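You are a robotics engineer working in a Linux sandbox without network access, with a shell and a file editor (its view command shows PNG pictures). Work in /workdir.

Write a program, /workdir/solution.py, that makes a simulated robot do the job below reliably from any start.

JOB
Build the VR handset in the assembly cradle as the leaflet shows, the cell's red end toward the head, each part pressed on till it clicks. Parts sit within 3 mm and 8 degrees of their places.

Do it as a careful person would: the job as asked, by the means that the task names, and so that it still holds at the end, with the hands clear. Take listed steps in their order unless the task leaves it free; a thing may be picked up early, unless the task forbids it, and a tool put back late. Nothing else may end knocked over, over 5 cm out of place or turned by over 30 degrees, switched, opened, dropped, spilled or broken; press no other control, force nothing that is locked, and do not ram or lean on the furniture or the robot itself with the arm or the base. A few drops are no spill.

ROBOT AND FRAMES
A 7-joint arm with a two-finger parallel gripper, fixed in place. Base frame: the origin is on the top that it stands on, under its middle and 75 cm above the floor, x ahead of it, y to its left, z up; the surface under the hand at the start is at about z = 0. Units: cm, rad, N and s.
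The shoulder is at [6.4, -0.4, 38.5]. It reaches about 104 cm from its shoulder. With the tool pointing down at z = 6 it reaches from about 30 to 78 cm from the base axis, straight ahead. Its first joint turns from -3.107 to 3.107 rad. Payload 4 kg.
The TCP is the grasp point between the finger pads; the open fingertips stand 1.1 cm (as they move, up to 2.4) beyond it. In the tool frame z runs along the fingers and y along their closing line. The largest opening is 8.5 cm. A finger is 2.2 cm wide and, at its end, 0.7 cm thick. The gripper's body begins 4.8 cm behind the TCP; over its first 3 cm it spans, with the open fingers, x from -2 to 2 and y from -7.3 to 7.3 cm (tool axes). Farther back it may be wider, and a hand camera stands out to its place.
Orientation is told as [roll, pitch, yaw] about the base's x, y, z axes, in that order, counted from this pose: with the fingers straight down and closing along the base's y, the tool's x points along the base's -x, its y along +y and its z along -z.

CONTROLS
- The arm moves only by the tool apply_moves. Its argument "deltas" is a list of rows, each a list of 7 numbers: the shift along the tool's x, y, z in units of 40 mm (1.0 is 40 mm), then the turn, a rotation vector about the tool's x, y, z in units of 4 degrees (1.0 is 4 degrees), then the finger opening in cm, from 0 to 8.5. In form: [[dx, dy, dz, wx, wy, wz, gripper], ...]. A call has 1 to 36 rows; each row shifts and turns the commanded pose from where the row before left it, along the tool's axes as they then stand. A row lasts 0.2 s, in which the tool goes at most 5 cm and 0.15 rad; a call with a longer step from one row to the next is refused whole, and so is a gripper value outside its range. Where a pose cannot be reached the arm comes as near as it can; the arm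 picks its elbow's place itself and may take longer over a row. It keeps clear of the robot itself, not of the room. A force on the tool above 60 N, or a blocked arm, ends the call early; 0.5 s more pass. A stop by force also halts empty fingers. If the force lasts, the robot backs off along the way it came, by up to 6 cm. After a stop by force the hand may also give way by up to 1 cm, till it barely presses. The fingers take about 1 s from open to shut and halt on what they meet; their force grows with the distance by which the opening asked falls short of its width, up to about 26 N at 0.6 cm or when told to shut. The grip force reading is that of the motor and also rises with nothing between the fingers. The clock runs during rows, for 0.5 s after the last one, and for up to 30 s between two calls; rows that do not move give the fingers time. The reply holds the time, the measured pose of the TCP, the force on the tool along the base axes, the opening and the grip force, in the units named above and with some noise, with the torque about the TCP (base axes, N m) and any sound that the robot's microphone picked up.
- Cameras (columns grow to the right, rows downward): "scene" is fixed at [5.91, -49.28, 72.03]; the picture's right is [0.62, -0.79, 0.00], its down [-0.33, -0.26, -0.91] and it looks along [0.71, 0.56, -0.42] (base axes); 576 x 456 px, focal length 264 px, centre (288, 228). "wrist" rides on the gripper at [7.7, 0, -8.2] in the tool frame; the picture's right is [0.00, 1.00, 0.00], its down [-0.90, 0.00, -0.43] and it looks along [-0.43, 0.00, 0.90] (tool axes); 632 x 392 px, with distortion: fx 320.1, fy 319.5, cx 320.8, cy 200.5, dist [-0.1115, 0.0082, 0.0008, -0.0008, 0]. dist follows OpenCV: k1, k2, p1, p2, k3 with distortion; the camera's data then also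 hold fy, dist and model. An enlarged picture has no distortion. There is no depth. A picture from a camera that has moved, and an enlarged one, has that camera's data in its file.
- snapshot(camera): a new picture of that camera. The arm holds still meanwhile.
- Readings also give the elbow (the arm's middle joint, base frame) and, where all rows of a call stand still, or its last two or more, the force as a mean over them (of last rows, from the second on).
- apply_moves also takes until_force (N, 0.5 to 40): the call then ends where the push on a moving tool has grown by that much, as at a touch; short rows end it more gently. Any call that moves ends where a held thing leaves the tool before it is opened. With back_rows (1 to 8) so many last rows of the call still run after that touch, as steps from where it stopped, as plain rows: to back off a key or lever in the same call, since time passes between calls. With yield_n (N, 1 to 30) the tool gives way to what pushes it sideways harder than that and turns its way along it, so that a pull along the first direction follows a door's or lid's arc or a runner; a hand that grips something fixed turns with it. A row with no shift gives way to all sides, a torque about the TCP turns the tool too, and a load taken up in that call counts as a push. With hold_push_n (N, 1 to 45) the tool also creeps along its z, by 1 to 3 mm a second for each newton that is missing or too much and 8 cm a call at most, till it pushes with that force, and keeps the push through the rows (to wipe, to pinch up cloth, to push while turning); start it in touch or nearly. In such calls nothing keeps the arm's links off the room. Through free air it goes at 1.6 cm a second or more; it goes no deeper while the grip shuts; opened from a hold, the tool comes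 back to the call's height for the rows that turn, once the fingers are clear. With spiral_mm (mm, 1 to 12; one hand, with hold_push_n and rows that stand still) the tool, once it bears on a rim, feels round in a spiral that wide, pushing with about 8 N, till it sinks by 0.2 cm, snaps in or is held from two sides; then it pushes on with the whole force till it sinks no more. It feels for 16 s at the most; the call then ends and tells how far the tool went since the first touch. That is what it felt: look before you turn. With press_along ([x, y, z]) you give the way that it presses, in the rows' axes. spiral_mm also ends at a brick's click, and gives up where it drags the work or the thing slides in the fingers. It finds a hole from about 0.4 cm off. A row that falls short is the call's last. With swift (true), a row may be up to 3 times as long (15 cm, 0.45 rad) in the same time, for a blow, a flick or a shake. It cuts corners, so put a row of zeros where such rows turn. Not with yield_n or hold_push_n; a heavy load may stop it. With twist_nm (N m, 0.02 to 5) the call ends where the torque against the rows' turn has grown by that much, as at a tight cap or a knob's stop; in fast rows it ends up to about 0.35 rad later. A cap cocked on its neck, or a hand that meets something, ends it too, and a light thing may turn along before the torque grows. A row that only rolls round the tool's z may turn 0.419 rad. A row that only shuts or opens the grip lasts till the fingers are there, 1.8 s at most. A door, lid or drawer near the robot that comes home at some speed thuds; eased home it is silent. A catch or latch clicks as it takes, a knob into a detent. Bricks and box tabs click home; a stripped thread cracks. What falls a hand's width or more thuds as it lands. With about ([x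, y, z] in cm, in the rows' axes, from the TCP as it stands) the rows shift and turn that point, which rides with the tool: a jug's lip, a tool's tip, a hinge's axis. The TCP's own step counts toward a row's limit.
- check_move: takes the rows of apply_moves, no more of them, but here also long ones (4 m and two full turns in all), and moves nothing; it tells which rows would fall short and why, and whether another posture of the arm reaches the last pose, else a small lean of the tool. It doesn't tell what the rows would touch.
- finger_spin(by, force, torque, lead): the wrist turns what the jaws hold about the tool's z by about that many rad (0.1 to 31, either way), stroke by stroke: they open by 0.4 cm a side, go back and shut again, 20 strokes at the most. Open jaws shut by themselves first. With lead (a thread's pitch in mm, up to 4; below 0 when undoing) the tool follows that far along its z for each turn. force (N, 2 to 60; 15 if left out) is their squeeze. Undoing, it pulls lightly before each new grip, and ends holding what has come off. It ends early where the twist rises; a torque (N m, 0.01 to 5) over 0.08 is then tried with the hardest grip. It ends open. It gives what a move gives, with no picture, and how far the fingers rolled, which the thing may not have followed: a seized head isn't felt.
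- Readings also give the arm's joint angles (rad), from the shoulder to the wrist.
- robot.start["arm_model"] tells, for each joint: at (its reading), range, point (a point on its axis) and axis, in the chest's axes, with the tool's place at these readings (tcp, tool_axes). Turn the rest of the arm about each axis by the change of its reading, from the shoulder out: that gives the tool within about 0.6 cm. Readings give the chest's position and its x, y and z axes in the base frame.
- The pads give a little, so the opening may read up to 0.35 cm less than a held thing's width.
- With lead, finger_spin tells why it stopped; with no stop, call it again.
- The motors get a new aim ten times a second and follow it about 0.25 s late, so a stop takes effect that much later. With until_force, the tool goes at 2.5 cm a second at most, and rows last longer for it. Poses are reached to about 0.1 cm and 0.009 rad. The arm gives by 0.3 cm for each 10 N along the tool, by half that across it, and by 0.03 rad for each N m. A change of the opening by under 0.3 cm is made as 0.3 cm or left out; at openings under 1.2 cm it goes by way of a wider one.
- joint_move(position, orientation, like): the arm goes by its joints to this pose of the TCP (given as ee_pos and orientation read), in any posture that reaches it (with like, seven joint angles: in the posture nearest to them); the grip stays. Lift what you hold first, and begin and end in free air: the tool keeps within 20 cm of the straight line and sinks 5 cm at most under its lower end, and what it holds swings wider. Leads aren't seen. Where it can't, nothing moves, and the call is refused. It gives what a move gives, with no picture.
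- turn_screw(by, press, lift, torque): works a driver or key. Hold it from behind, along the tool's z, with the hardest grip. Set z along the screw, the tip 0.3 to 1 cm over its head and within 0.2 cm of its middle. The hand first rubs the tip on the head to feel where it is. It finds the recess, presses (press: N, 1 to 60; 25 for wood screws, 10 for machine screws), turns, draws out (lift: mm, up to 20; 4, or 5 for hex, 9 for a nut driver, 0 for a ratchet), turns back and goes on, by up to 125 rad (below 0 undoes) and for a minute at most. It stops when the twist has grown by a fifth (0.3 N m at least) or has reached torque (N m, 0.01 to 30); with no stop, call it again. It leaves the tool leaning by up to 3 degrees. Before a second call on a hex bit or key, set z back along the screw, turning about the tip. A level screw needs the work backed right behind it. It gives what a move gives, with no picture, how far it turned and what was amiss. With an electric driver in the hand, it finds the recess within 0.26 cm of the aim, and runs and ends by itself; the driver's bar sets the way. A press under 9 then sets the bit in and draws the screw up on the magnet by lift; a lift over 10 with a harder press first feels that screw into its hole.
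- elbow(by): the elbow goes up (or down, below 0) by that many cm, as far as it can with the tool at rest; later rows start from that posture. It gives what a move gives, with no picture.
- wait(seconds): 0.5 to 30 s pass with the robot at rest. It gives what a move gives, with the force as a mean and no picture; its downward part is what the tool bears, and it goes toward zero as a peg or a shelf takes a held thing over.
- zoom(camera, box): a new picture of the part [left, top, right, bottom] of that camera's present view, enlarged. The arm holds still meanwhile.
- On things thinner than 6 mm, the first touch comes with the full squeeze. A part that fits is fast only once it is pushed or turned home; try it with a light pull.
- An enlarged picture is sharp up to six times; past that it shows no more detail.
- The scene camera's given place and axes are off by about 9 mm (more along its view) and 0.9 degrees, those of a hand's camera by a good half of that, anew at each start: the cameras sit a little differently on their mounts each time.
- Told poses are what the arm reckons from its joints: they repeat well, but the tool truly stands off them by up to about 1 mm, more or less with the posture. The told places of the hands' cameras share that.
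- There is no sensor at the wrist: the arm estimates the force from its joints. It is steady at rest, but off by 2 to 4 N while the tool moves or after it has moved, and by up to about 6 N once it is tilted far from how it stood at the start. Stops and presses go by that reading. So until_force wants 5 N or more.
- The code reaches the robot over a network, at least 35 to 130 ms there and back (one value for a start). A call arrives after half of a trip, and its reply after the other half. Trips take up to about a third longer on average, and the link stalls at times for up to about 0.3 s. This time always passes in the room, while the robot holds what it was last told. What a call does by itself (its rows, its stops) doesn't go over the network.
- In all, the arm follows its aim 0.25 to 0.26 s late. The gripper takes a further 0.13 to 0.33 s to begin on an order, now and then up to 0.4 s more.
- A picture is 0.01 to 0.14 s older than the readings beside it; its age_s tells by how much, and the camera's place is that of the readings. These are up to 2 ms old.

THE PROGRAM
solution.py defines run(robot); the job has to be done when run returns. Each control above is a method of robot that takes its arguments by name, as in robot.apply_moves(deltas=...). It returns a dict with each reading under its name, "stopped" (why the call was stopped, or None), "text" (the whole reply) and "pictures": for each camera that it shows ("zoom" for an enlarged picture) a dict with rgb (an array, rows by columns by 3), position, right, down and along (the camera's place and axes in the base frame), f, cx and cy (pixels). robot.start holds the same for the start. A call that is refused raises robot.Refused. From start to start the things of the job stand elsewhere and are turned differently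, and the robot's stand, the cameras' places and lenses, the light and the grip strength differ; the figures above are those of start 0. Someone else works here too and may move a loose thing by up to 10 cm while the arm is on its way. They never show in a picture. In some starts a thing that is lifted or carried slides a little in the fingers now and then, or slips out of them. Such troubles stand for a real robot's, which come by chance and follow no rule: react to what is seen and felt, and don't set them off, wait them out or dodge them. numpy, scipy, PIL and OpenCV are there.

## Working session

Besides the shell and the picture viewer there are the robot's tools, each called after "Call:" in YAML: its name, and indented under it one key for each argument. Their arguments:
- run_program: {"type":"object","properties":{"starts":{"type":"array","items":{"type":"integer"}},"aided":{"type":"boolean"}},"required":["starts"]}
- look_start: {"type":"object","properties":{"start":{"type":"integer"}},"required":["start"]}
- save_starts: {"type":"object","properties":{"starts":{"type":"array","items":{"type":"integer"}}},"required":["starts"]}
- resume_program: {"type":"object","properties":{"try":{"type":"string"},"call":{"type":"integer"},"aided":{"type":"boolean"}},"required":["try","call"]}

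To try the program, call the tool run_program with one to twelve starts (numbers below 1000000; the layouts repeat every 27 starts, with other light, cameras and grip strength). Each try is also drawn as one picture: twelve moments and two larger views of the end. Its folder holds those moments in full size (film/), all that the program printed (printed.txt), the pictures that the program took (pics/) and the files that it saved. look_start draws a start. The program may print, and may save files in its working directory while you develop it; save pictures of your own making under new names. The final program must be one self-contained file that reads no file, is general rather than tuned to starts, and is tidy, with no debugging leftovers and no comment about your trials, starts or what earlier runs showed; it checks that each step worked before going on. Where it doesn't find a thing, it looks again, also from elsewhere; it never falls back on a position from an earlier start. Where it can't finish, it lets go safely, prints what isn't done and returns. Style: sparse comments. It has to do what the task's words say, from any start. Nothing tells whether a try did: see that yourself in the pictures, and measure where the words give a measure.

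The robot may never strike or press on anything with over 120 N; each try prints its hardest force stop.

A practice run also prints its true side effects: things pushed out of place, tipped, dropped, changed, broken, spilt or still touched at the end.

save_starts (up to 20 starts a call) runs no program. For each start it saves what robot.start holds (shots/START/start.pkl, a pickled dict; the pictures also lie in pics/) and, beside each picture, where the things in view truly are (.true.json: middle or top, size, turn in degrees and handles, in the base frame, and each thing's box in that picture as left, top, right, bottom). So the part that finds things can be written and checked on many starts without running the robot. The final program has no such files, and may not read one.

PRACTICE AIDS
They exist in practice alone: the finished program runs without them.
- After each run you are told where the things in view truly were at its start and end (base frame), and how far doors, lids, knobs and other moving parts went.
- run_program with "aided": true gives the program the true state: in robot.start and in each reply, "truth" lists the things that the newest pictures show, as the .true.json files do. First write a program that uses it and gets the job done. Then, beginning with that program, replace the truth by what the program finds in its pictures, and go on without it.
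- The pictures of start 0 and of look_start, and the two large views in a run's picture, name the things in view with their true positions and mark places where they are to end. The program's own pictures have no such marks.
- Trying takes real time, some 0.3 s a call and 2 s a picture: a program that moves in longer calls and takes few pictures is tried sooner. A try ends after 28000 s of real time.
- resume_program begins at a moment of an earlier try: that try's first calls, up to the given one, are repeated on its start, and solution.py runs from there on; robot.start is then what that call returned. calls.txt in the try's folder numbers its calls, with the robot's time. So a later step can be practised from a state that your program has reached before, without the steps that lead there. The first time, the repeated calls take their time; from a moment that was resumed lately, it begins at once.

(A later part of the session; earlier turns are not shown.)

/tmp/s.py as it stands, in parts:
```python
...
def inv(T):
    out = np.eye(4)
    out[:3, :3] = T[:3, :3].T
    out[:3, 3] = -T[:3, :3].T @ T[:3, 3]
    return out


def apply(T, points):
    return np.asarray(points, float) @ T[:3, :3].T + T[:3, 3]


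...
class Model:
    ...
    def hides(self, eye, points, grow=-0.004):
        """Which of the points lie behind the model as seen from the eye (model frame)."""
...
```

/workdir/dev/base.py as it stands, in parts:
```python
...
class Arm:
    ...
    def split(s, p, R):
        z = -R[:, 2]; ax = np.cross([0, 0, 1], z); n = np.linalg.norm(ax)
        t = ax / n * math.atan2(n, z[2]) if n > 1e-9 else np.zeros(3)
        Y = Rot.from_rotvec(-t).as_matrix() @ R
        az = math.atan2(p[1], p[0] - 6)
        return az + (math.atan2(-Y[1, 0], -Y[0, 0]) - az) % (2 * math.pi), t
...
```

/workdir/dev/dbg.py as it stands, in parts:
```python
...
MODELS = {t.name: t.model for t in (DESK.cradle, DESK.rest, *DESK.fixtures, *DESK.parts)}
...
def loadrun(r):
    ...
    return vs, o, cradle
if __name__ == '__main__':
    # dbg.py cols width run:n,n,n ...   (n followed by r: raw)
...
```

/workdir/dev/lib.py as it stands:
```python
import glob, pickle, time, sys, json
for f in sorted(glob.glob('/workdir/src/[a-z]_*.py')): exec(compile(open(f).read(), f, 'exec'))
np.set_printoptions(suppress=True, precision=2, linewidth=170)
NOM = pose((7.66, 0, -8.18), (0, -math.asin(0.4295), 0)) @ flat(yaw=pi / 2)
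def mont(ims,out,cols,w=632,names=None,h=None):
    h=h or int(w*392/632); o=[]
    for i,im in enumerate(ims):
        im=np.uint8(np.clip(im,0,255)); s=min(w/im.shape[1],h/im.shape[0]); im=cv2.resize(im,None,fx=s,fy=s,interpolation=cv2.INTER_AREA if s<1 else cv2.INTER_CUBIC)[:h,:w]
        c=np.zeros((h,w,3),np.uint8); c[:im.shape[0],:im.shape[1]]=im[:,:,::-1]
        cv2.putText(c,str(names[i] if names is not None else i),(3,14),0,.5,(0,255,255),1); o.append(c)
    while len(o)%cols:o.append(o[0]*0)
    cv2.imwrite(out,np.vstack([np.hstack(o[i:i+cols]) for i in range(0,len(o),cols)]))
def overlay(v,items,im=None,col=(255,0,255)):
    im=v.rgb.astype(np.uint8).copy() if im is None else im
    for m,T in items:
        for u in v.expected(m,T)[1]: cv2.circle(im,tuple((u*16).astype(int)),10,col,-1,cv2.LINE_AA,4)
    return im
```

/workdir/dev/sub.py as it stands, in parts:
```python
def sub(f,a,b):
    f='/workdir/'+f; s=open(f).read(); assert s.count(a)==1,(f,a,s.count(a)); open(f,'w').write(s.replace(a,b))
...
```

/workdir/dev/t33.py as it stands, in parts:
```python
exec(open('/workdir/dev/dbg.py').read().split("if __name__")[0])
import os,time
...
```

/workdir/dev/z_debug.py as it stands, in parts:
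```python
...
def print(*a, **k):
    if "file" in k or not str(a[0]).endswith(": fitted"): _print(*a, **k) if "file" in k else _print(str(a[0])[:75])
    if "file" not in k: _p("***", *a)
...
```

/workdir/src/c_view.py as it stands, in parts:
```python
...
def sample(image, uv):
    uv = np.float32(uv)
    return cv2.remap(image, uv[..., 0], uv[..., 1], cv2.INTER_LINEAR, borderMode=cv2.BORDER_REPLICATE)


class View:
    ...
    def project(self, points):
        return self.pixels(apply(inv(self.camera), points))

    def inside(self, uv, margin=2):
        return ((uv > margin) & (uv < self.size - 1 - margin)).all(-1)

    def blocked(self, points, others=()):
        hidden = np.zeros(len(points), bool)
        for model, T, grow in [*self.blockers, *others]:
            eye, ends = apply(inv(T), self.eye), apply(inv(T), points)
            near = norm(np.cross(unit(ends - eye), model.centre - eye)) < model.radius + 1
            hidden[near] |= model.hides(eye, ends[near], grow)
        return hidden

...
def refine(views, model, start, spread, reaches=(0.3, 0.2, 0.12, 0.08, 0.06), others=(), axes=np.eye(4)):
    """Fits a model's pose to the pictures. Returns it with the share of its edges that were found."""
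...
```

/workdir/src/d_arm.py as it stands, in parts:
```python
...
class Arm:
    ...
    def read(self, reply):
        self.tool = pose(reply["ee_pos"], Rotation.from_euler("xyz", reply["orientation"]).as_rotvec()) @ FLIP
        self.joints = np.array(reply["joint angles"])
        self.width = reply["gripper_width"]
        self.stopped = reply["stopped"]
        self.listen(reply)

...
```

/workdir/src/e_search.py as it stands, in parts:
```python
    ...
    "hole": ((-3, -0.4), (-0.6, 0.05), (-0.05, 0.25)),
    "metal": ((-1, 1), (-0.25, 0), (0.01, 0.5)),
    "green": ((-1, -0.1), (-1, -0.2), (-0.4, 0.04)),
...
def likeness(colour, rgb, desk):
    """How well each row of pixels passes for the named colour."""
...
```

```bash
cd /workdir && grep -E "aim_grasp #[0-9]+ (stick module 0\.[45]|lower shell 0\.60)|in_hand #[0-9]+ battery cover 0\.3|triangulate #[0-9]+ thumb" runs/06[567]*/trace.txt | cut -c6-150; for f in runs/06[567]*/trace.txt; do grep -E "in_hand #[0-9]+ thumb" $f | awk '{if($6>m)m=$6} END{printf m" "}'; done | tr ' ' '\n' | sort | head -6 | tr '\n' ' '; echo; f=$(grep -lE "in_hand #[0-9]+ battery cover 0\.3" runs/06[567]*/trace.txt | head -1); grep -B4 -A3 -E "in_hand #[0-9]+ battery cover 0\.3" $f | cut -c1-150; for f in $(grep -l SPIRAL runs/06[567]*/trace.txt); do echo $f; grep -B4 -A1 SPIRAL $f | grep -E "insert|SPIRAL|press" | tail -4 | cut -c1-62 | tr '\n' '|'; echo; done
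```

```text
065_start112/trace.txt:  63 triangulate #17 thumb cap 0.41 [38.31 13.32  0.96] y73.6 t92.6
066_start114/trace.txt:  131 aim_grasp #19 stick module 0.59 [47.13  5.8   0.  ] y62.9 t0.0 d [-0.01  0.02  0.   -0.   -0.01  1.64]
067_start122/trace.txt:  223 aim_grasp #30 stick module 0.43 [ 36.99 -20.77   0.01] y45.3 t0.0 d [-0.18 -0.06  0.01  0.01 -0.    0.11]
067_start126/trace.txt:  68 aim_grasp #16 lower shell 0.60 [ 43.43 -24.24   0.  ] y-104.7 t0.1 d [ 0.02 -0.02  0.01 -0.01  0.02  0.01]
067_start126/trace.txt:  317 in_hand #38 battery cover 0.34 slip [ -0.36   0.     0.12  -0.2  -12.16  -3.34]
067_start135/trace.txt:  313 in_hand #38 battery cover 0.31 slip [-0.07 -0.01  0.13  0.06  0.01 -0.2 ]
0.62 0.75 0.84 0.85 0.85 0.86 
  307 aim_grasp #37 battery cover 0.74 [ 68.66 -28.86   0.01] y57.2 t0.0 d [-0.02  0.05  0.01  0.01  0.01 -0.12]
  310 pick feel left 0.06 z3.04 F[0.1, 2.2, -0.7] w5.08 g0.0 CLICK
  312 set_grip z3.08 F[0.4, 1.9, -0.6] w3.63 g33.0 CLICK   
  317 park at [55.36 -0.49  6.05 -0.3  -0.   -0.  ] j [-0.52  1.   -0.06  1.45  0.08  0.69 -0.36]
  317 in_hand #38 battery cover 0.34 slip [ -0.36   0.     0.12  -0.2  -12.16  -3.34]
  322 lower feel left 0.30 z3.25 F[1.8, 0.1, -1.6] w3.63 g32.2 CLICK
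  323 set_grip z3.25 F[2.0, -0.1, -1.9] w4.83 g0.1 CLICK   
  324 park #39 battery cover 0.93 [ 55.03 -25.84   0.01] y-45.0 t0.0 d [ 0.02  0.15  0.01 -0.01 -0.03 -0.01]
runs/065_start112/trace.txt
  310 insert feel left 0.10 z8.06 F[0.5, -0.3, -0.3] w1.71 g35|  312 insert feel left 0.86 z8.04 F[0.1, -1.2, 0.7] w1.71 g35.|  316 SPIRAL z7.61 F[1.0, -1.0, 0.6] w1.71 g35.4  'time: 315.5|  316 press z7.49 F[0.2, -1.6, 4.2] w1.71 g34.5    |
runs/066_start114/trace.txt
  229 insert feel left 0.05 z5.45 F[0.5, -0.5, 1.0] w5.81 g33.|  231 insert feel left 0.76 z5.21 F[0.7, -0.5, 2.0] w5.81 g33.|  239 SPIRAL z5.26 F[0.7, -1.3, 0.4] w5.81 g32.9  'time: 238.7|
runs/066_start115/trace.txt
  160 press z5.09 F[-3.0, -4.8, 20.4] w2.68 g28.0    |  161 press z5.17 F[0.3, -1.6, 5.0] w2.68 g28.1    |  179 SPIRAL z5.16 F[-0.1, -0.9, 3.0] w2.68 g27.9  'time: 178.|  180 press z5.05 F[-0.6, -1.3, 8.7] w2.68 g27.7    |
runs/066_start116/trace.txt
  110 press z4.88 F[-1.6, -3.1, 20.6] w2.69 g35.4    |  111 press z5.00 F[0.4, 0.3, 3.7] w2.69 g35.6    |  128 SPIRAL z4.98 F[-0.6, 0.5, 2.0] w2.69 g36.1  'time: 128.5|  130 press z4.89 F[-0.8, -1.1, 8.7] w2.69 g35.5    |
runs/066_start117/trace.txt
  117 press z4.95 F[-2.0, -4.2, 18.8] w2.69 g29.2    |  118 press z5.07 F[1.5, -1.7, 3.0] w2.69 g29.3    |  127 SPIRAL z5.04 F[0.6, -0.2, -0.3] w2.69 g29.2  'time: 126.|  128 press z4.99 F[-0.6, -1.1, 7.9] w2.69 g28.7    |
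runs/066_start118/trace.txt
  265 press z4.64 F[-4.2, 1.2, 21.8] w5.8 g40.7    |  266 press z4.70 F[0.3, -1.5, 4.3] w5.8 g40.5    |  284 SPIRAL z4.71 F[1.0, -0.6, 3.1] w5.8 g39.8  'time: 284.2\|  285 press z4.68 F[-1.0, 1.0, 11.8] w5.8 g41.2    |
runs/066_start119/trace.txt
  182 insert feel left 0.05 z6.54 F[-2.2, -0.5, 1.0] w1.28 g31|  183 insert feel left 0.67 z6.27 F[-2.9, -0.3, 0.4] w1.28 g30|  201 SPIRAL z6.21 F[-2.7, 0.3, 1.1] w1.32 g31.0 CLICK 'time: |  202 press z6.21 F[-2.6, 0.5, 0.8] w1.32 g31.2 CLICK   |
runs/066_start121/trace.txt
  107 press z4.85 F[-1.5, -1.9, 22.6] w2.67 g29.9    |  108 press z4.94 F[0.6, 1.0, 4.9] w2.67 g29.5    |  116 SPIRAL z4.95 F[0.5, -1.0, 1.1] w2.67 g29.9  'time: 116.5|  118 press z4.90 F[-0.7, -2.0, 7.6] w2.67 g30.1    |
```

```bash
cd /workdir && for s in 115 117; do awk '/MOVE circuit board fit/{p=1} p{print} /board: fitted/{p=0}' runs/066_start$s/trace.txt | grep -vE "seat_fits|sight|recognise" | awk '/MOVE/{n=0} {a[n++]=$0} END{for(i=0;i<n;i++)print a[i]}' | sed -E "s/'time.*//" | cut -c1-125 | grep -v "set_grip"; echo; done; grep -c SPIRAL runs/0[2][3-6]*/trace.txt | awk -F: '{s+=$2;n++} END{print s,n}'
```

```text
  138 MOVE circuit board fit cost 0.9 open 4.2 blockers [] held [ 0.67  0.   -3.4  -0.31  0.   -3.13]
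  143 pick at [46.61  0.64  9.1  -0.67  0.12  0.15] j [ 0.48  0.9  -0.15  1.61  0.01  0.79 -0.61]
  143 aim_grasp #28 circuit board 0.90 [41.2  28.05  2.32] y-1.1 t0.3 d [ 0.02 -0.   -0.01 -0.1  -0.14  0.12]
  146 pick feel left 0.05 z5.52 F[1.5, -0.4, 1.1] w4.2 g0.0 
  150 fit at [45.81  0.67  8.   -0.68  0.12  0.16] j [ 0.49  0.92 -0.17  1.63  0.04  0.76 -0.64]
  150 in_hand #29 circuit board 0.71 slip [-0.09 -0.03  0.17 -0.04  3.22 -0.12]
  150 shell #29 0.89 [ 0.06  0.08  0.    0.    0.   -0.05]
  154 insert feel left 0.05 z5.78 F[1.5, -0.8, 0.3] w2.68 g28.1 
  155 insert feel left 0.38 z5.19 F[1.1, -0.9, 1.6] w2.68 g27.5 
  156 press z5.16 F[-0.2, -2.0, 9.1] w2.68 g28.5    
  157 press z5.13 F[-0.5, -2.4, 10.9] w2.68 g28.4    
  158 press z5.09 F[-1.1, -3.0, 13.4] w2.68 g27.7    
  159 press z5.09 F[-2.1, -3.7, 16.2] w2.68 g28.0    
  160 press z5.09 F[-3.0, -4.8, 20.4] w2.68 g28.0    
  161 press z5.17 F[0.3, -1.6, 5.0] w2.68 g28.1    
  179 POSTURE spiral [ 0.47  1.   -0.17  1.57  0.01  0.79 -0.59] z5.16 F[-0.1, -0.9, 3.0] w2.68 g27.9 
  179 SPIRAL z5.16 F[-0.1, -0.9, 3.0] w2.68 g27.9  
  180 press z5.05 F[-0.6, -1.3, 8.7] w2.68 g27.7    
  181 press z5.05 F[-1.2, -1.8, 11.5] w2.68 g27.8    
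  182 press z5.04 F[-1.9, -2.3, 15.7] w2.68 g27.9    
  183 press z5.04 F[-2.2, -2.8, 17.8] w2.68 g27.3    
  184 press z5.00 F[-2.9, -3.4, 20.9] w2.68 g27.5    
  184 press z4.88 F[-3.3, -3.4, 21.4] w2.68 g27.6    
  186 press z4.92 F[1.0, -0.3, 5.1] w2.68 g28.1    
  193 press_from_above at [44.45  0.7   6.7   0.87  0.    0.  ] j [ 0.45  0.9  -0.37  1.86  0.62  0.51  0.32]
  197 press_from_above feel left 0.47 z4.82 F[0.4, -0.8, 1.4] w0.0 g17.7 
  198 press z4.79 F[-1.0, -2.3, 9.2] w0.0 g17.9    
  199 press z4.78 F[-0.8, -1.8, 11.3] w0.0 g18.2    
  200 press z4.77 F[-1.2, -2.2, 13.5] w0.0 g17.7    
  201 press z4.66 F[-1.6, -3.2, 16.5] w0.0 g18.3 CLICK snap  
  202 press z4.68 F[0.5, -1.6, 4.0] w0.0 g17.8 CLICK   
  204 *** circuit board: fitted

  92 MOVE circuit board fit cost 1.2 open 4.2 blockers [] held [ 1.29  0.   -3.01  0.16 -0.   -3.14]
  96 pick at [44.45  0.8   6.74  0.64  0.06 -0.08] j [ 0.51  0.87 -0.35  1.95  0.62  0.34  0.12]
  96 aim_grasp #22 circuit board 0.87 [36.92 31.18  0.  ] y82.7 t0.0 d [-0.05  0.05  0.    0.01 -0.02  0.13]
  100 pick feel left 0.07 z3.17 F[0.9, -1.6, -0.1] w4.29 g0.0 
  107 fit at [42.61  0.58  7.98 -0.59 -0.06 -0.09] j [ 0.66  0.78  0.06  2.03  0.08  0.26 -0.71]
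  107 in_hand #23 circuit board 0.81 slip [-0.01  0.03  0.    0.03 -0.32 -0.24]
  107 shell #23 0.86 [-0.02 -0.01  0.    0.    0.   -0.02]
  110 insert feel left 0.09 z5.55 F[0.0, -0.6, -0.8] w2.69 g28.8 
  112 insert feel left 0.41 z5.07 F[0.7, -1.1, 0.2] w2.69 g28.6 
  113 press z5.05 F[0.5, -2.0, 7.9] w2.69 g28.7    
  114 press z5.03 F[0.1, -2.4, 10.1] w2.69 g28.8    
  115 press z4.97 F[-0.2, -3.1, 11.6] w2.69 g29.5    
  116 press z4.96 F[-1.0, -3.4, 14.5] w2.69 g28.9    
  117 press z4.95 F[-2.0, -4.2, 18.8] w2.69 g29.2    
  118 press z5.07 F[1.5, -1.7, 3.0] w2.69 g29.3    
  127 POSTURE spiral [ 0.67  0.85  0.07  2.06  0.07  0.13 -0.7 ] z5.04 F[0.6, -0.2, -0.3] w2.69 g29.2 
  127 SPIRAL z5.04 F[0.6, -0.2, -0.3] w2.69 g29.2  
  128 press z4.99 F[-0.6, -1.1, 7.9] w2.69 g28.7    
  129 press z4.95 F[-1.2, -1.6, 10.2] w2.69 g29.0    
  130 press z4.95 F[-0.7, -2.0, 13.1] w2.69 g29.2    
  130 press z4.94 F[-1.1, -2.2, 15.0] w2.69 g28.8    
  131 press z4.85 F[-1.7, -2.0, 17.1] w2.69 g28.6 CLICK snap  
  132 press z4.89 F[1.7, 1.6, 0.2] w2.69 g28.9 CLICK   
  135 *** circuit board: fitted

19 28
```

```bash
cd /workdir && rm -f view/a.png; python3 dev/dbg.py 3 520 067_122:30 067_126:16,38 067_135:38 065_112:17 066_114:19
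```

```text
(no output)
```

View /workdir/view/a.png

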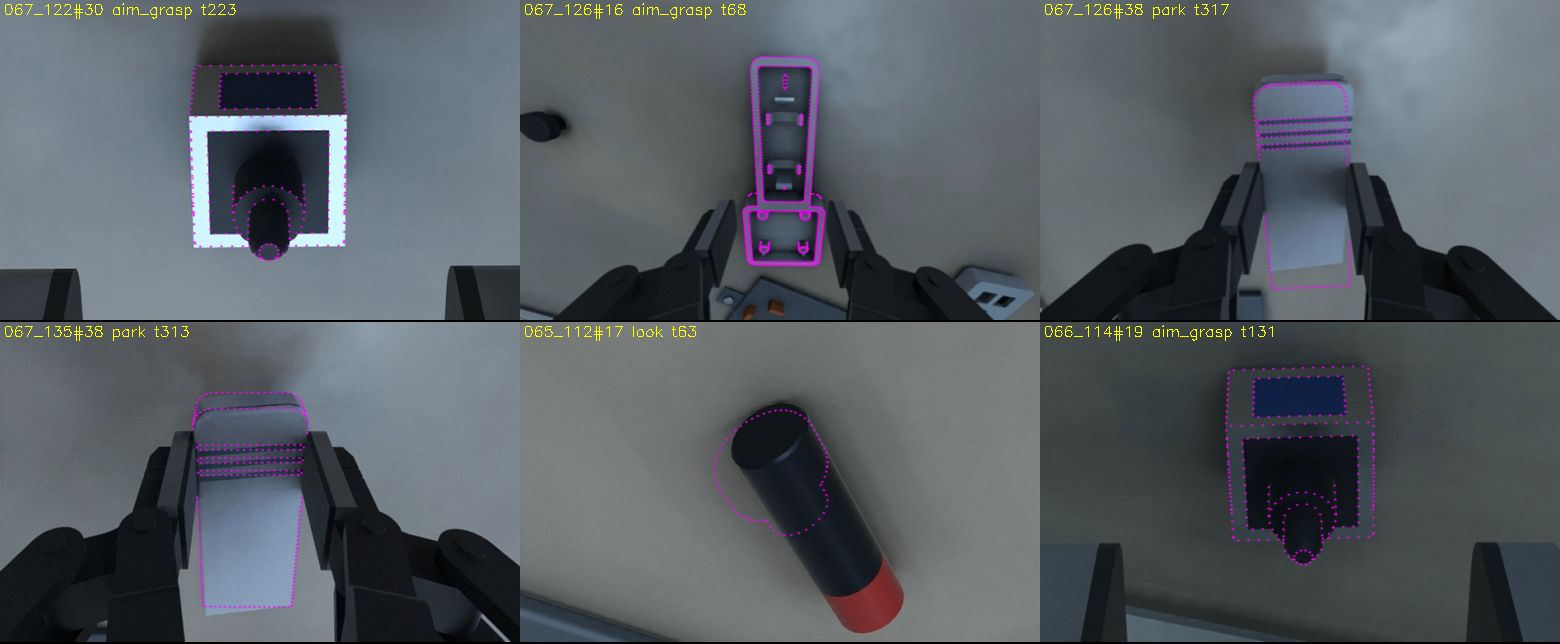

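```bash
cd /workdir && cat > dev/t34.py <<'E'
exec(open('/workdir/dev/dbg.py').read().split("if __name__")[0])
import os
rs=[os.path.basename(os.path.dirname(p)).replace('start','') for p in sorted(glob.glob('runs/06[3-9]*/dbg.pkl'))]
R=collections.defaultdict(list)
for r in rs:
    vs,o,C=loadrun(r)
    for k,v in enumerate(vs[:90]):
        if v.tag in('aim_grasp',) and v.fits and v.fits[-1][1]>.1 and v.fits[-1][0] in MODELS:
            n,rt,T=v.fits[-1]; m=MODELS[n]
            if refine([v],m,T,(1e-3,)*6,(0.06,))[1]<.7: continue
            eye=apply(inv(T),v.eye)
            for colour,skin in m.skin.items():
                P=apply(T,skin[~m.hides(eye,skin)]); uv=v.project(P[~v.blocked(P)]); uv=uv[v.inside(uv)]
                if len(uv)<4: continue
                rgb=sample(v.smooth,uv[None]); L=np.log((rgb[0]+6)/(o.desk+6))
                R[n.split()[-1],colour].append((likeness(colour,rgb,o.desk)[0],f'{r}#{k}',np.percentile(np.c_[L[:,1],L[:,0]-L[:,1],L[:,2]-L[:,1]],[25,75],axis=0).T.ravel()))
for k,a in R.items():
    a.sort(key=lambda x:x[0]); print(k,len(a),np.array([x[0] for x in a[:5]]))
    for x in a[:3]:
        if x[0]<.8: print('     ',x[1],x[2])
E
timeout 500 python3 dev/t34.py
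```

```text
('shell', 'shade') 65 [1. 1. 1. 1. 1.]
('shell', 'pale') 65 [0.65 0.72 0.73 0.76 0.79]
      067_126#16 [-0.94 -0.35 -0.07 -0.03  0.07  0.11]
      065_102#14 [-0.53  0.04 -0.05  0.01  0.02  0.05]
      066_114#14 [-0.79 -0.3  -0.06 -0.02  0.05  0.08]
('board', 'green') 80 [0.93 0.97 1.   1.   1.  ]
('board', 'black') 80 [0.98 1.   1.   1.   1.  ]
('board', 'shade') 80 [0.8 1.  1.  1.  1. ]
      066_114#17 [-0.88 -0.37 -0.02  0.03 -0.05  0.02]
('module', 'metal') 74 [0.46 0.71 0.77 0.78 0.79]
      067_122#30 [-1.14  0.61 -0.09  0.01 -0.04  0.08]
      066_114#19 [-0.7  -0.62 -0.02  0.02 -0.05  0.03]
      064_90#31 [-1.35  0.42 -0.24  0.01 -0.    0.41]
('module', 'black') 74 [1. 1. 1. 1. 1.]
('key', 'teal') 142 [0.81 0.89 0.98 0.99 1.  ]
('plate', 'pale') 51 [0.83 1.   1.   1.   1.  ]
('plate', 'hole') 51 [1. 1. 1. 1. 1.]
('cap', 'black') 66 [1. 1. 1. 1. 1.]
('cell', 'red') 57 [1. 1. 1. 1. 1.]
('cell', 'black') 57 [1. 1. 1. 1. 1.]
('cover', 'pale') 51 [1. 1. 1. 1. 1.]
('cover', 'stripe') 51 [0.96 1.   1.   1.   1.  ]
```

```bash
cd /workdir && python3 - <<'E'
exec(open('dev/sub.py').read())
sub('src/e_search.py','"metal": ((-1, 1), (-0.25, 0), (0.01, 0.5)),','"metal": ((-1.25, 1), (-0.25, 0.02), (-0.03, 0.5)),')
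E
cat dev/z_drop.py; dev/build.sh src/*.py dev/z_debug.py dev/z_drop.py
```

```text
# ---- development only: lets parts fall on their way
_send0 = Arm.send; _dropped = set(); _rng = []
def _dsend(self, poses, **options):
    b = _B[0]; m = getattr(b, "load", None)
    if not _rng: _rng.append(np.random.default_rng(int(abs(self.robot.start["ee_pos"][0] * 1e3 + self.robot.start["ee_pos"][1] * 1e2))))
    if m and m.purpose == "fit" and m.part not in _dropped and sys._getframe(2).f_code.co_name == "travel":
        _dropped.add(m.part)
        if _rng[0].random() < (0.8 if "key" in m.part.name else 0.5):
            k = int(_rng[0].integers(0, len(poses))); chunk = (poses + poses[-1:] * 4)[:k + 4]
            if len(chunk) > 36: _send0(self, chunk[:-36]); k -= len(chunk) - 36; chunk = chunk[-36:]
            steps = [twist(inv(a) @ c) for a, c in zip([self.aim] + chunk, chunk)]
            rows = [[*(s[:3] / 4).tolist(), *(np.degrees(s[3:]) / 4).tolist(), float(self.width + 0.8) if i >= k - 2 else 0.0] for i, s in enumerate(steps)]
            self.read(self.robot.apply_moves(deltas=rows)); self.aim = self.tool if self.stopped else chunk[-1]
            self.stopped = f"DROP {k}/{len(poses)} left the tool"; return False
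    return _send0(self, poses, **options)
Arm.send = _dsend
```

Call:
run_program:
  starts: [137,138,139,140,141,142,143,145]

```text
start 137: the program ran to its end; ended at 734 s after 391 calls; force stops 0; side effects: none; picture: runs/068_start137/film.png
truly, at the start (base frame, cm): lower shell middle [53.1, -2.3, 1.0], turned -5.0 degrees; circuit board middle [39.6, 17.1, 1.0], turned -56.0 degrees; stick module middle [24.5, 27.0, 1.2], turned 8.0 degrees; square key middle [23.0, 23.2, 1.0], turned -101.0 degrees; square key middle [27.0, 33.1, 1.0], turned -150.0 degrees; face plate middle [25.5, 3.7, 0.9], turned -41.0 degrees; thumb cap middle [36.7, -0.9, 0.8], turned 49.0 degrees; battery cell middle [12.0, 30.6, 0.7], turned 5.0 degrees; battery cover middle [66.1, 20.8, 0.8], turned -93.0 degrees; leaflet middle [57.1, 41.5, 14.2], turned -1.0 degrees; parts rest middle [16.5, 16.5, 0.8], turned 0.0 degrees; ballpoint pen middle [18.6, 69.1, 6.4], turned -180.0 degrees; ballpoint pen middle [18.7, 71.5, 6.4], turned 180.0 degrees; pen pot middle [19.5, 70.0, 4.9], turned 180.0 degrees; label printer plug middle [-0.5, 56.5, 3.2], turned 180.0 degrees
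truly, at the end (base frame, cm): lower shell middle [40.2, 23.4, 1.6], turned 0.0 degrees; face plate middle [35.5, 23.4, 2.8], turned 0.0 degrees; battery cell middle [11.7, 21.5, 0.7], turned -17.0 degrees; battery cover middle [66.1, 20.8, 0.8], turned -93.0 degrees; parts rest middle [16.5, 16.5, 0.8], turned 0.0 degrees; label printer plug middle [-0.5, 56.5, 3.2], turned 180.0 degrees; leaflet middle [57.1, 41.5, 14.2], turned -1.0 degrees
truly, parts that move: right black folder cover flap turns from 0 (shut) to 180 (open) degrees: -0 at the start, -0 to -0 on the way, -0 at the end
circuit board: DROP 0/10 left the tool
first key: DROP 3/12 left the tool
second key: DROP 3/7 left the tool
face plate: DROP 5/10 left the tool
thumb cap: DROP 7/8 left the tool
cell: DROP 1/14 left the tool
cell: the cell is not where it was
cell: the cell is not where it was
cell: the cell is not where it was
cell: the cell is not where it was
cell: the cell is not where it was
cell: the cell is not where it was
cell: the cell is not where it was
cell: the cell is not where it was
cell: the cell is not where it was
cell: the cell is not where it was
cell: the cell is not where it was
cell: the cell is not where it was
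cell: the cell is not where it was
cell: the cell is not where it was
cell: the cell is not where it was
cell: the cell is not where it was
cell: the cell is not where it was
cell: the cell is not where it was
cell: the cell is not where it was
Stopped, as the cell would not go in. Not fitted: cell, battery cover.
cpu 164

start 138: the program ran to its end; ended at 591 s after 320 calls; force stops 0; side effects: hc cell on the floor; picture: runs/068_start138/film.png
truly, at the start (base frame, cm): lower shell middle [64.6, 12.1, 1.0], turned 99.0 degrees; circuit board middle [40.1, 11.8, 0.7], turned -89.0 degrees; stick module middle [16.5, 28.8, 1.2], turned 40.0 degrees; square key middle [21.3, 33.2, 1.0], turned -135.0 degrees; square key middle [34.2, 32.7, 1.0], turned 85.0 degrees; face plate middle [31.7, 7.9, 0.9], turned -11.0 degrees; battery cell middle [32.3, 39.2, 0.7], turned 131.0 degrees; battery cover middle [63.3, 29.2, 0.8], turned -107.0 degrees; parts rest middle [21.5, 21.5, 0.8], turned 0.0 degrees; leaflet middle [59.2, 46.1, 14.2], turned 1.0 degrees; label printer plug middle [4.5, 61.5, 3.2], turned 180.0 degrees
truly, at the end (base frame, cm): lower shell middle [45.1, 28.5, 1.6], turned 0.0 degrees; circuit board middle [40.5, 28.6, 2.5], turned 0.0 degrees; stick module middle [39.5, 28.6, 3.2], turned 0.0 degrees; square key middle [41.6, 29.5, 3.4], turned 0.0 degrees; square key middle [41.6, 27.5, 3.4], turned 179.0 degrees; face plate middle [40.5, 28.6, 2.8], turned 0.0 degrees; thumb cap middle [39.5, 28.6, 4.6], turned 170.0 degrees; battery cover middle [63.3, 29.2, 0.8], turned -107.0 degrees; leaflet middle [59.2, 46.1, 14.2], turned 1.0 degrees; parts rest middle [21.5, 21.5, 0.8], turned 0.0 degrees; blue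 binder middle [86.5, 28.5, 9.2], turned 0.0 degrees
truly, parts that move: right black folder cover flap turns from 0 (shut) to 180 (open) degrees: -0 at the start, -0 to -0 on the way, -0 at the end
lower shell: DROP 12/16 left the tool
first key: DROP 11/19 left the tool
second key: DROP 4/16 left the tool
face plate: DROP 1/10 left the tool
cell: DROP 4/8 left the tool
Stopped, as the cell is nowhere to be seen. Not fitted: cell, battery cover
cpu 97

start 139: the program ran to its end; ended at 397 s after 218 calls; force stops 0; side effects: none; picture: runs/068_start139/film.png
truly, at the start (base frame, cm): lower shell middle [54.8, 3.3, 1.0], turned -54.0 degrees; circuit board middle [19.9, 30.8, 1.6], turned 150.0 degrees; stick module middle [36.2, 31.6, 1.2], turned 103.0 degrees; square key middle [4.4, 22.2, 1.0], turned 70.0 degrees; square key middle [28.4, 32.0, 1.0], turned -85.0 degrees; face plate middle [25.8, 14.5, 0.9], turned -113.0 degrees; battery cell middle [37.4, 13.8, 0.7], turned -36.0 degrees; battery cover middle [58.4, 25.8, 0.8], turned -161.0 degrees; leaflet middle [52.7, 41.0, 14.2], turned -2.0 degrees; blue binder middle [76.5, 23.5, 9.2], turned 0.0 degrees; green binder middle [80.9, 23.5, 9.2], turned 0.0 degrees; orange binder middle [85.3, 23.5, 9.2], turned 0.0 degrees; parts rest middle [11.5, 16.5, 0.8], turned 0.0 degrees
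truly, at the end (base frame, cm): lower shell middle [35.2, 23.6, 1.6], turned 0.0 degrees; circuit board middle [30.6, 23.6, 2.5], turned 0.0 degrees; stick module middle [43.1, 5.6, 0.8], turned -180.0 degrees; square key middle [4.4, 22.2, 1.0], turned 70.0 degrees; square key middle [28.4, 32.0, 1.0], turned -85.0 degrees; face plate middle [25.8, 14.5, 0.9], turned -113.0 degrees; thumb cap middle [18.1, 29.3, 0.8], turned -12.0 degrees; battery cell middle [37.4, 13.8, 0.7], turned -36.0 degrees; battery cover middle [58.4, 25.8, 0.8], turned -161.0 degrees; parts rest middle [11.5, 16.5, 0.8], turned 0.0 degrees; leaflet middle [52.7, 41.0, 14.2], turned -2.0 degrees; blue binder middle [76.5, 23.5, 9.2], turned 0.0 degrees
truly, parts that move: right black folder cover flap turns from 0 (shut) to 180 (open) degrees: -0 at the start, -0 to -0 on the way, -0 at the end
stick module: DROP 10/12 left the tool
stick module: the arm fell short of a pose
stick module: the arm fell short of a pose
stick module: the arm fell short of a pose
stick module: the arm fell short of a pose
stick module: the arm fell short of a pose
stick module: the arm fell short of a pose
stick module: the arm fell short of a pose
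stick module: the arm fell short of a pose
stick module: the arm fell short of a pose
stick module: the arm fell short of a pose
stick module: the arm fell short of a pose
stick module: the arm fell short of a pose
stick module: the arm fell short of a pose
stick module: the arm fell short of a pose
stick module: the arm fell short of a pose
stick module: the arm fell short of a pose
stick module: the arm fell short of a pose
stick module: the arm fell short of a pose
Stopped, as the stick module would not go in. Not fitted: stick module, fir
cpu 109

start 140: the program ran to its end; ended at 530 s after 315 calls; force stops 0; side effects: none; picture: runs/068_start140/film.png
truly, at the start (base frame, cm): lower shell middle [66.5, 4.9, 1.0], turned 152.0 degrees; circuit board middle [53.5, 12.2, 1.0], turned 40.0 degrees; stick module middle [36.8, 10.7, 1.2], turned 152.0 degrees; square key middle [41.8, 12.0, 1.0], turned -26.0 degrees; face plate middle [66.9, 21.9, 0.9], turned 92.0 degrees; thumb cap middle [48.6, -3.1, 0.8], turned 156.0 degrees; battery cell middle [49.4, 4.8, 0.7], turned -166.0 degrees; battery cover middle [81.4, 12.8, 0.8], turned -47.0 degrees
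truly, at the end (base frame, cm): lower shell middle [50.2, 18.5, 1.6], turned 0.0 degrees; circuit board middle [45.5, 18.6, 2.5], turned 0.0 degrees; stick module middle [44.5, 18.6, 3.2], turned 90.0 degrees; square key middle [46.6, 19.6, 3.4], turned 179.0 degrees; square key middle [46.6, 17.6, 3.4], turned 180.0 degrees; face plate middle [45.5, 18.6, 2.8], turned 0.0 degrees; thumb cap middle [44.5, 18.6, 4.6], turned 62.0 degrees; battery cover middle [53.1, 18.5, 2.7], turned 0.0 degrees; leaflet middle [60.8, 34.3, 14.2], turned -2.0 degrees; parts rest middle [26.5, 11.5, 0.8], turned 0.0 degrees; blue binder middle [91.5, 18.5, 9.2], turned 0.0 degrees
stick module: DROP 1/10 left the tool
first key: DROP 7/12 left the tool
second key: DROP 2/17 left the tool
thumb cap: DROP 0/7 left the tool
cell: DROP 17/23 left the tool
The handset is built.
cpu 83

start 141: the program ran to its end; ended at 559 s after 312 calls; force stops 0; side effects: none; picture: runs/068_start141/film.png
truly, at the start (base frame, cm): lower shell middle [48.3, -27.0, 1.0], turned -41.0 degrees; circuit board middle [28.2, 26.7, 0.7], turned -122.0 degrees; stick module middle [47.0, 5.8, 1.2], turned 153.0 degrees; square key middle [29.5, 16.0, 1.0], turned -156.0 degrees; square key middle [9.3, 27.1, 1.0], turned -151.0 degrees; face plate middle [24.0, -10.3, 0.9], turned 175.0 degrees; thumb cap middle [36.8, -10.9, 0.8], turned 119.0 degrees; battery cell middle [25.3, 18.8, 0.7], turned 42.0 degrees; battery cover middle [53.3, -14.5, 0.8], turned -122.0 degrees; blue binder middle [67.2, -26.9, 9.2], turned -45.0 degrees; green binder middle [70.3, -30.0, 9.2], turned -45.0 degrees; orange binder middle [73.4, -33.1, 9.2], turned -45.0 degrees; red binder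 middle [76.5, -36.2, 9.2], turned -45.0 degrees; leaflet middle [62.1, 3.7, 14.2], turned -44.0 degrees; purple binder middle [79.6, -39.3, 9.2], turned -45.0 degrees; slotted sorter middle [75.0, -34.6, 2.5], turned -45.0 degrees
truly, at the end (base frame, cm): lower shell middle [38.0, 2.4, 1.6], turned -45.0 degrees; circuit board middle [34.7, 5.7, 2.5], turned -45.0 degrees; stick module middle [34.0, 6.4, 3.2], turned -135.0 degrees; square key middle [36.2, 5.6, 3.4], turned 134.0 degrees; square key middle [34.8, 4.2, 3.4], turned 45.0 degrees; face plate middle [34.7, 5.7, 2.8], turned -45.0 degrees; thumb cap middle [34.0, 6.4, 4.6], turned -145.0 degrees; battery cover middle [40.0, 0.3, 2.7], turned -45.0 degrees; leaflet middle [62.1, 3.7, 14.2], turned -44.0 degrees; parts rest middle [16.3, 14.1, 0.8], turned -45.0 degrees; blue binder middle [67.2, -26.9, 9.2], turned -45.0 degrees
first key: DROP 17/22 left the tool
second key: DROP 3/16 left the tool
second key: the second key is not where it was
face plate: DROP 1/25 left the tool
thumb cap: DROP 3/7 left the tool
cell: DROP 1/18 left the tool
battery cover: DROP 7/14 left the tool
The handset is built.
cpu 84

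start 142: the program ran to its end; ended at 434 s after 265 calls; force stops 0; side effects: none; picture: runs/068_start142/film.png
truly, at the start (base frame, cm): lower shell middle [69.4, 15.3, 1.0], turned -114.0 degrees; circuit board middle [23.6, 12.3, 1.6], turned 154.0 degrees; stick module middle [30.7, 18.7, 1.2], turned 50.0 degrees; square key middle [47.6, 35.4, 1.0], turned 119.0 degrees; square key middle [35.2, 33.2, 1.0], turned -84.0 degrees; face plate middle [57.9, 34.9, 0.9], turned -83.0 degrees; thumb cap middle [72.8, 28.9, 0.8], turned 108.0 degrees; battery cell middle [9.3, 35.9, 0.7], turned -173.0 degrees; battery cover middle [44.6, 12.8, 0.8], turned 100.0 degrees
truly, at the end (base frame, cm): lower shell middle [45.1, 28.5, 1.6], turned 0.0 degrees; circuit board middle [40.4, 28.5, 2.5], turned 0.0 degrees; stick module middle [39.4, 28.5, 3.2], turned -180.0 degrees; square key middle [41.5, 27.5, 3.4], turned 89.0 degrees; square key middle [41.5, 29.5, 3.4], turned 0.0 degrees; face plate middle [40.4, 28.5, 2.8], turned 0.0 degrees; thumb cap middle [39.4, 28.5, 4.6], turned 109.0 degrees; battery cover middle [48.0, 28.5, 2.7], turned 0.0 degrees; leaflet middle [62.2, 46.4, 14.2], turned -1.0 degrees; parts rest middle [20.8, 14.8, 0.8], turned -34.0 degrees; blue binder middle [86.5, 28.5, 9.2], turned 0.0 degrees
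truly, parts that move: right black folder cover flap turns from 0 (shut) to 180 (open) degrees: -0 at the start, -0 to -0 on the way, -0 at the end
circuit board: DROP 3/7 left the tool
stick module: DROP 1/8 left the tool
second key: DROP 0/23 left the tool
battery cover: DROP 2/18 left the tool
The handset is built.
cpu 62

start 143: the program ran to its end; ended at 586 s after 331 calls; force stops 0; side effects: none; picture: runs/068_start143/film.png
truly, at the start (base frame, cm): lower shell middle [69.3, 10.6, 1.0], turned 178.0 degrees; circuit board middle [43.1, 22.2, 1.0], turned 131.0 degrees; stick module middle [52.9, 23.1, 1.2], turned -42.0 degrees; square key middle [35.4, 10.4, 1.0], turned -18.0 degrees; square key middle [33.9, 19.2, 1.0], turned -138.0 degrees; face plate middle [21.9, 33.1, 0.9], turned 48.0 degrees; thumb cap middle [49.8, 17.9, 0.8], turned -70.0 degrees; battery cell middle [30.4, 26.4, 1.0], turned 85.0 degrees; battery cover middle [61.8, 31.9, 0.8], turned -163.0 degrees
truly, at the end (base frame, cm): lower shell middle [40.1, 28.5, 1.6], turned 0.0 degrees; circuit board middle [35.4, 28.5, 2.5], turned 0.0 degrees; square key middle [36.5, 29.5, 3.4], turned 0.0 degrees; square key middle [36.6, 27.5, 3.4], turned 90.0 degrees; face plate middle [35.4, 28.5, 2.8], turned 0.0 degrees; thumb cap middle [34.4, 28.5, 4.6], turned -72.0 degrees; battery cover middle [43.0, 28.5, 2.7], turned 0.0 degrees; leaflet middle [54.0, 46.2, 14.2], turned -2.0 degrees; parts rest middle [16.5, 21.5, 0.8], turned 0.0 degrees; blue binder middle [81.5, 28.5, 9.2], turned 0.0 degrees; green binder middle [85.9, 28.5, 9.2], turned 0.0 degrees
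lower shell: DROP 12/27 left the tool
circuit board: DROP 13/20 left the tool
stick module: DROP 5/10 left the tool
first key: DROP 1/15 left the tool
second key: DROP 0/8 left the tool
The handset is built.
cpu 114

start 145: the program ran to its end; ended at 483 s after 286 calls; force stops 0; side effects: none; picture: runs/068_start145/film.png
truly, at the start (base frame, cm): lower shell middle [18.3, -21.7, 1.0], turned -104.0 degrees; circuit board middle [54.7, -22.4, 1.0], turned 58.0 degrees; stick module middle [46.4, -34.5, 1.2], turned 51.0 degrees; square key middle [48.6, -5.9, 1.0], turned -99.0 degrees; square key middle [83.6, -19.8, 1.0], turned 122.0 degrees; face plate middle [54.1, -14.5, 0.9], turned -95.0 degrees; battery cell middle [63.8, -30.7, 0.7], turned 131.0 degrees; battery cover middle [42.8, -19.2, 0.8], turned -119.0 degrees; leaflet middle [34.2, -43.7, 14.2], turned 179.0 degrees; blue binder middle [3.5, -28.5, 9.2], turned 180.0 degrees; green binder middle [-0.9, -28.5, 9.2], turned 180.0 degrees; orange binder middle [-5.3, -28.5, 9.2], turned 180.0 degrees; red binder middle [-9.7, -28.5, 9.2], turned 180.0 degrees; purple binder middle [-14.1, -28.5, 9.2], turned 180.0 degrees; slotted sorter middle [-7.5, -28.5, 2.5], turned 180.0 degrees; yellow binder middle [-18.5, -28.5, 9.2], turned 180.0 degrees
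truly, at the end (base frame, cm): lower shell middle [44.9, -28.5, 1.6], turned 180.0 degrees; circuit board middle [49.5, -28.5, 2.5], turned -180.0 degrees; square key middle [48.4, -27.5, 3.4], turned 0.0 degrees; square key middle [48.4, -29.5, 3.4], turned 180.0 degrees; face plate middle [49.5, -28.5, 2.8], turned -178.0 degrees; thumb cap middle [50.5, -28.5, 4.6], turned 138.0 degrees; battery cover middle [41.9, -28.5, 2.7], turned -180.0 degrees; leaflet middle [34.2, -43.7, 14.2], turned 179.0 degrees; parts rest middle [68.5, -21.5, 0.8], turned 180.0 degrees; blue binder middle [3.5, -28.5, 9.2], turned 180.0 degrees; green binder middle [-0.9, -28.5, 9.2], turned 180.0 degrees
first key: DROP 3/11 left the tool
second key: DROP 3/12 left the tool
face plate: DROP 13/14 left the tool
battery cover: DROP 2/12 left the tool
The handset is built.
cpu 71
```

```bash
cd /workdir; grep -vE "sight|seat_fits|recognise|map_fix" runs/068_start139/trace.txt | awk '/DROP/{p=1} p' | cut -c1-150 | sed -n 1,22p;  grep -E "cell" runs/068_start137/trace.txt | grep -E "MOVE|aim_grasp|triang" | sed -n 3,8p | cut -c1-140; n=$(grep -E "aim_grasp.*cell" runs/068_start137/trace.txt | sed -n 2p | grep -oE "#[0-9]+" | tr -d '#'); rm -f view/a.png; python3 dev/dbg.py 2 450 068_137:$((n-1)),$n
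```

```text
  171 *** stick module: DROP 10/12 left the tool
  172 set_grip z7.95 F[1.3, 0.0, -0.6] w0.0 g33.9 CLICK   
  174 look at [33.85  0.76 30.63 -0.77  0.   -0.  ] j [ 1.02  0.19  0.31  2.   -0.07  0.95 -0.68]
  179 look at [28.81  1.26 10.16 -0.74  0.   -0.  ] j [ 1.28  0.64  0.03  2.39 -0.17  0.12 -0.57]
  182 look at [32.48  1.12 11.34 -1.12  0.54  0.26] j [ 0.61  0.87 -0.18  1.92 -0.35  0.84 -0.47]
  182 triangulate #35 stick module 0.31 [18.07 29.37  0.42] y27.7 t4.3
  185 look at [33.62  0.84 13.81 -0.84  0.    0.  ] j [ 0.91  0.56  0.1   2.22 -0.17  0.37 -0.67]
  190 look at [33.05  0.77 14.28  0.8  -0.21  0.21] j [ 0.81  0.67 -0.17  2.01  0.4   0.76  0.29]
  190 triangulate #37 stick module 0.28 [31.01 24.99  2.8 ] y66.9 t6.9
  194 look at [39.56  0.57 13.83  1.   -0.   -0.  ] j [ 0.37  0.65 -0.29  2.02  0.36  0.52  0.65]
  198 look at [41.88  0.59 13.61 -0.06  0.01  0.3 ] j [ 0.56  0.82 -0.02  1.62  0.01  1.   -0.06]
  198 triangulate #39 stick module 0.39 [41.47 22.87  2.01] y89.6 t19.3
  201 look at [30.58  0.72 13.88 -0.19 -0.   -0.01] j [ 0.7   0.53 -0.01  2.31  0.02  0.29 -0.21]
  205 look at [32.93  0.77 14.27  0.8  -0.21  0.21] j [ 0.82  0.67 -0.15  2.01  0.39  0.76  0.3 ]
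  205 triangulate #41 stick module 0.31 [29.59 23.42  2.89] y-0.4 t12.0
  210 look at [23.07  0.56 11.18  0.49 -0.14  0.26] j [ 0.67  0.66 -0.03  2.3   0.27  0.47  0.09]
  214 look at [23.69  0.6  11.9  -1.12  0.27  0.13] j [ 0.24  0.63 -0.09  2.37 -0.47  0.38 -0.39]
  214 triangulate #43 stick module 0.34 [26.29 13.2   0.8 ] y67.7 t4.0
  219 look at [35.71  0.97 30.74 -0.97 -0.    0.  ] j [ 0.97  0.23 -0.01  1.94  0.01  0.97 -0.97]
  224 look at [35.36  0.88 14.22 -0.88 -0.    0.  ] j [ 0.88  0.57  0.    2.15  0.    0.42 -0.88]
  227 look at [38.53  0.73 13.77 -0.73  0.4   0.44] j [ 0.4   0.93 -0.18  1.56 -0.17  1.19 -0.44]
  227 triangulate #46 stick module 0.41 [32.31 27.11  0.8 ] y-3.1 t18.8
  492 MOVE cell fit cost 0.9 open 2.9 blockers [] held [-0.33  0.   -2.87 -0.31  0.   -3.13]
  495 aim_grasp #59 cell 0.00 [15.52 26.37 -0.02] y7.3 t0.0 d [-0.03 -0.25 -0.    0.    0.   -0.13]
  501 MOVE cell park cost 14.8 open 2.1 blockers [] held [-1.44  0.   -2.67 -1.44  0.   -2.79]
  507 aim_grasp #62 cell 0.12 [11.46 21.61 -0.01] y-15.6 t0.0 d [-0.17  0.03  0.01 -0.    0.02  0.92]
  514 MOVE cell park cost 14.8 open 2.1 blockers [] held [-1.44  0.   -2.67 -1.44  0.   -2.79]
  520 aim_grasp #65 cell 0.12 [11.6  21.6  -0.01] y-15.8 t0.0 d [-0.04  0.07  0.01 -0.    0.03  0.85]
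```

View /workdir/view/a.png

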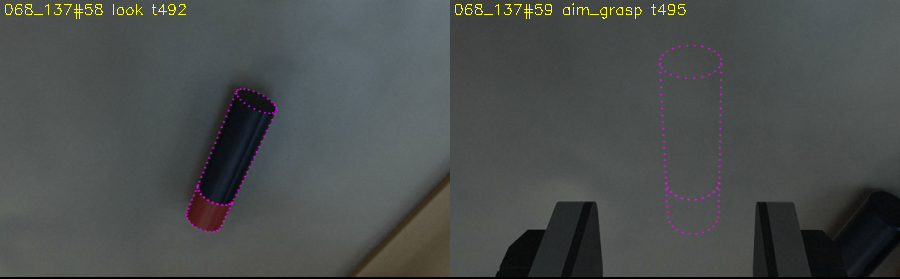

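```bash
cd /workdir; grep -vE "sight|seat_fits|recognise|map_fix" runs/068_start139/trace.txt | grep -m4 -B3 "fell short" | cut -c1-150; rm -f view/a.png; python3 dev/dbg.py 2 450 068_137:61,62
```

```text
  371 triangulate #73 stick module 0.82 [43.13  6.74  0.8 ] y89.0 t90.0
  371 MOVE stick module park cost 9.8 open 3.1 blockers [] held [ 0.97  0.   -2.82  1.6  -0.   -2.7 ]
  384 go z6.61 F[-0.2, -2.2, -0.2] w3.08 g0.0 CLICK   OUTOFREACH
  384 *** stick module: the arm fell short of a pose
  384 go z7.76 F[-0.7, -2.0, -0.3] w3.08 g0.0 CLICK   OUTOFREACH
  384 *** stick module: the arm fell short of a pose
  385 go z8.83 F[0.1, -1.2, 0.7] w3.08 g0.1 CLICK   OUTOFREACH
  385 *** stick module: the arm fell short of a pose
  386 go z9.51 F[0.7, -0.8, 0.8] w3.08 g0.0 CLICK   OUTOFREACH
  386 *** stick module: the arm fell short of a pose
```

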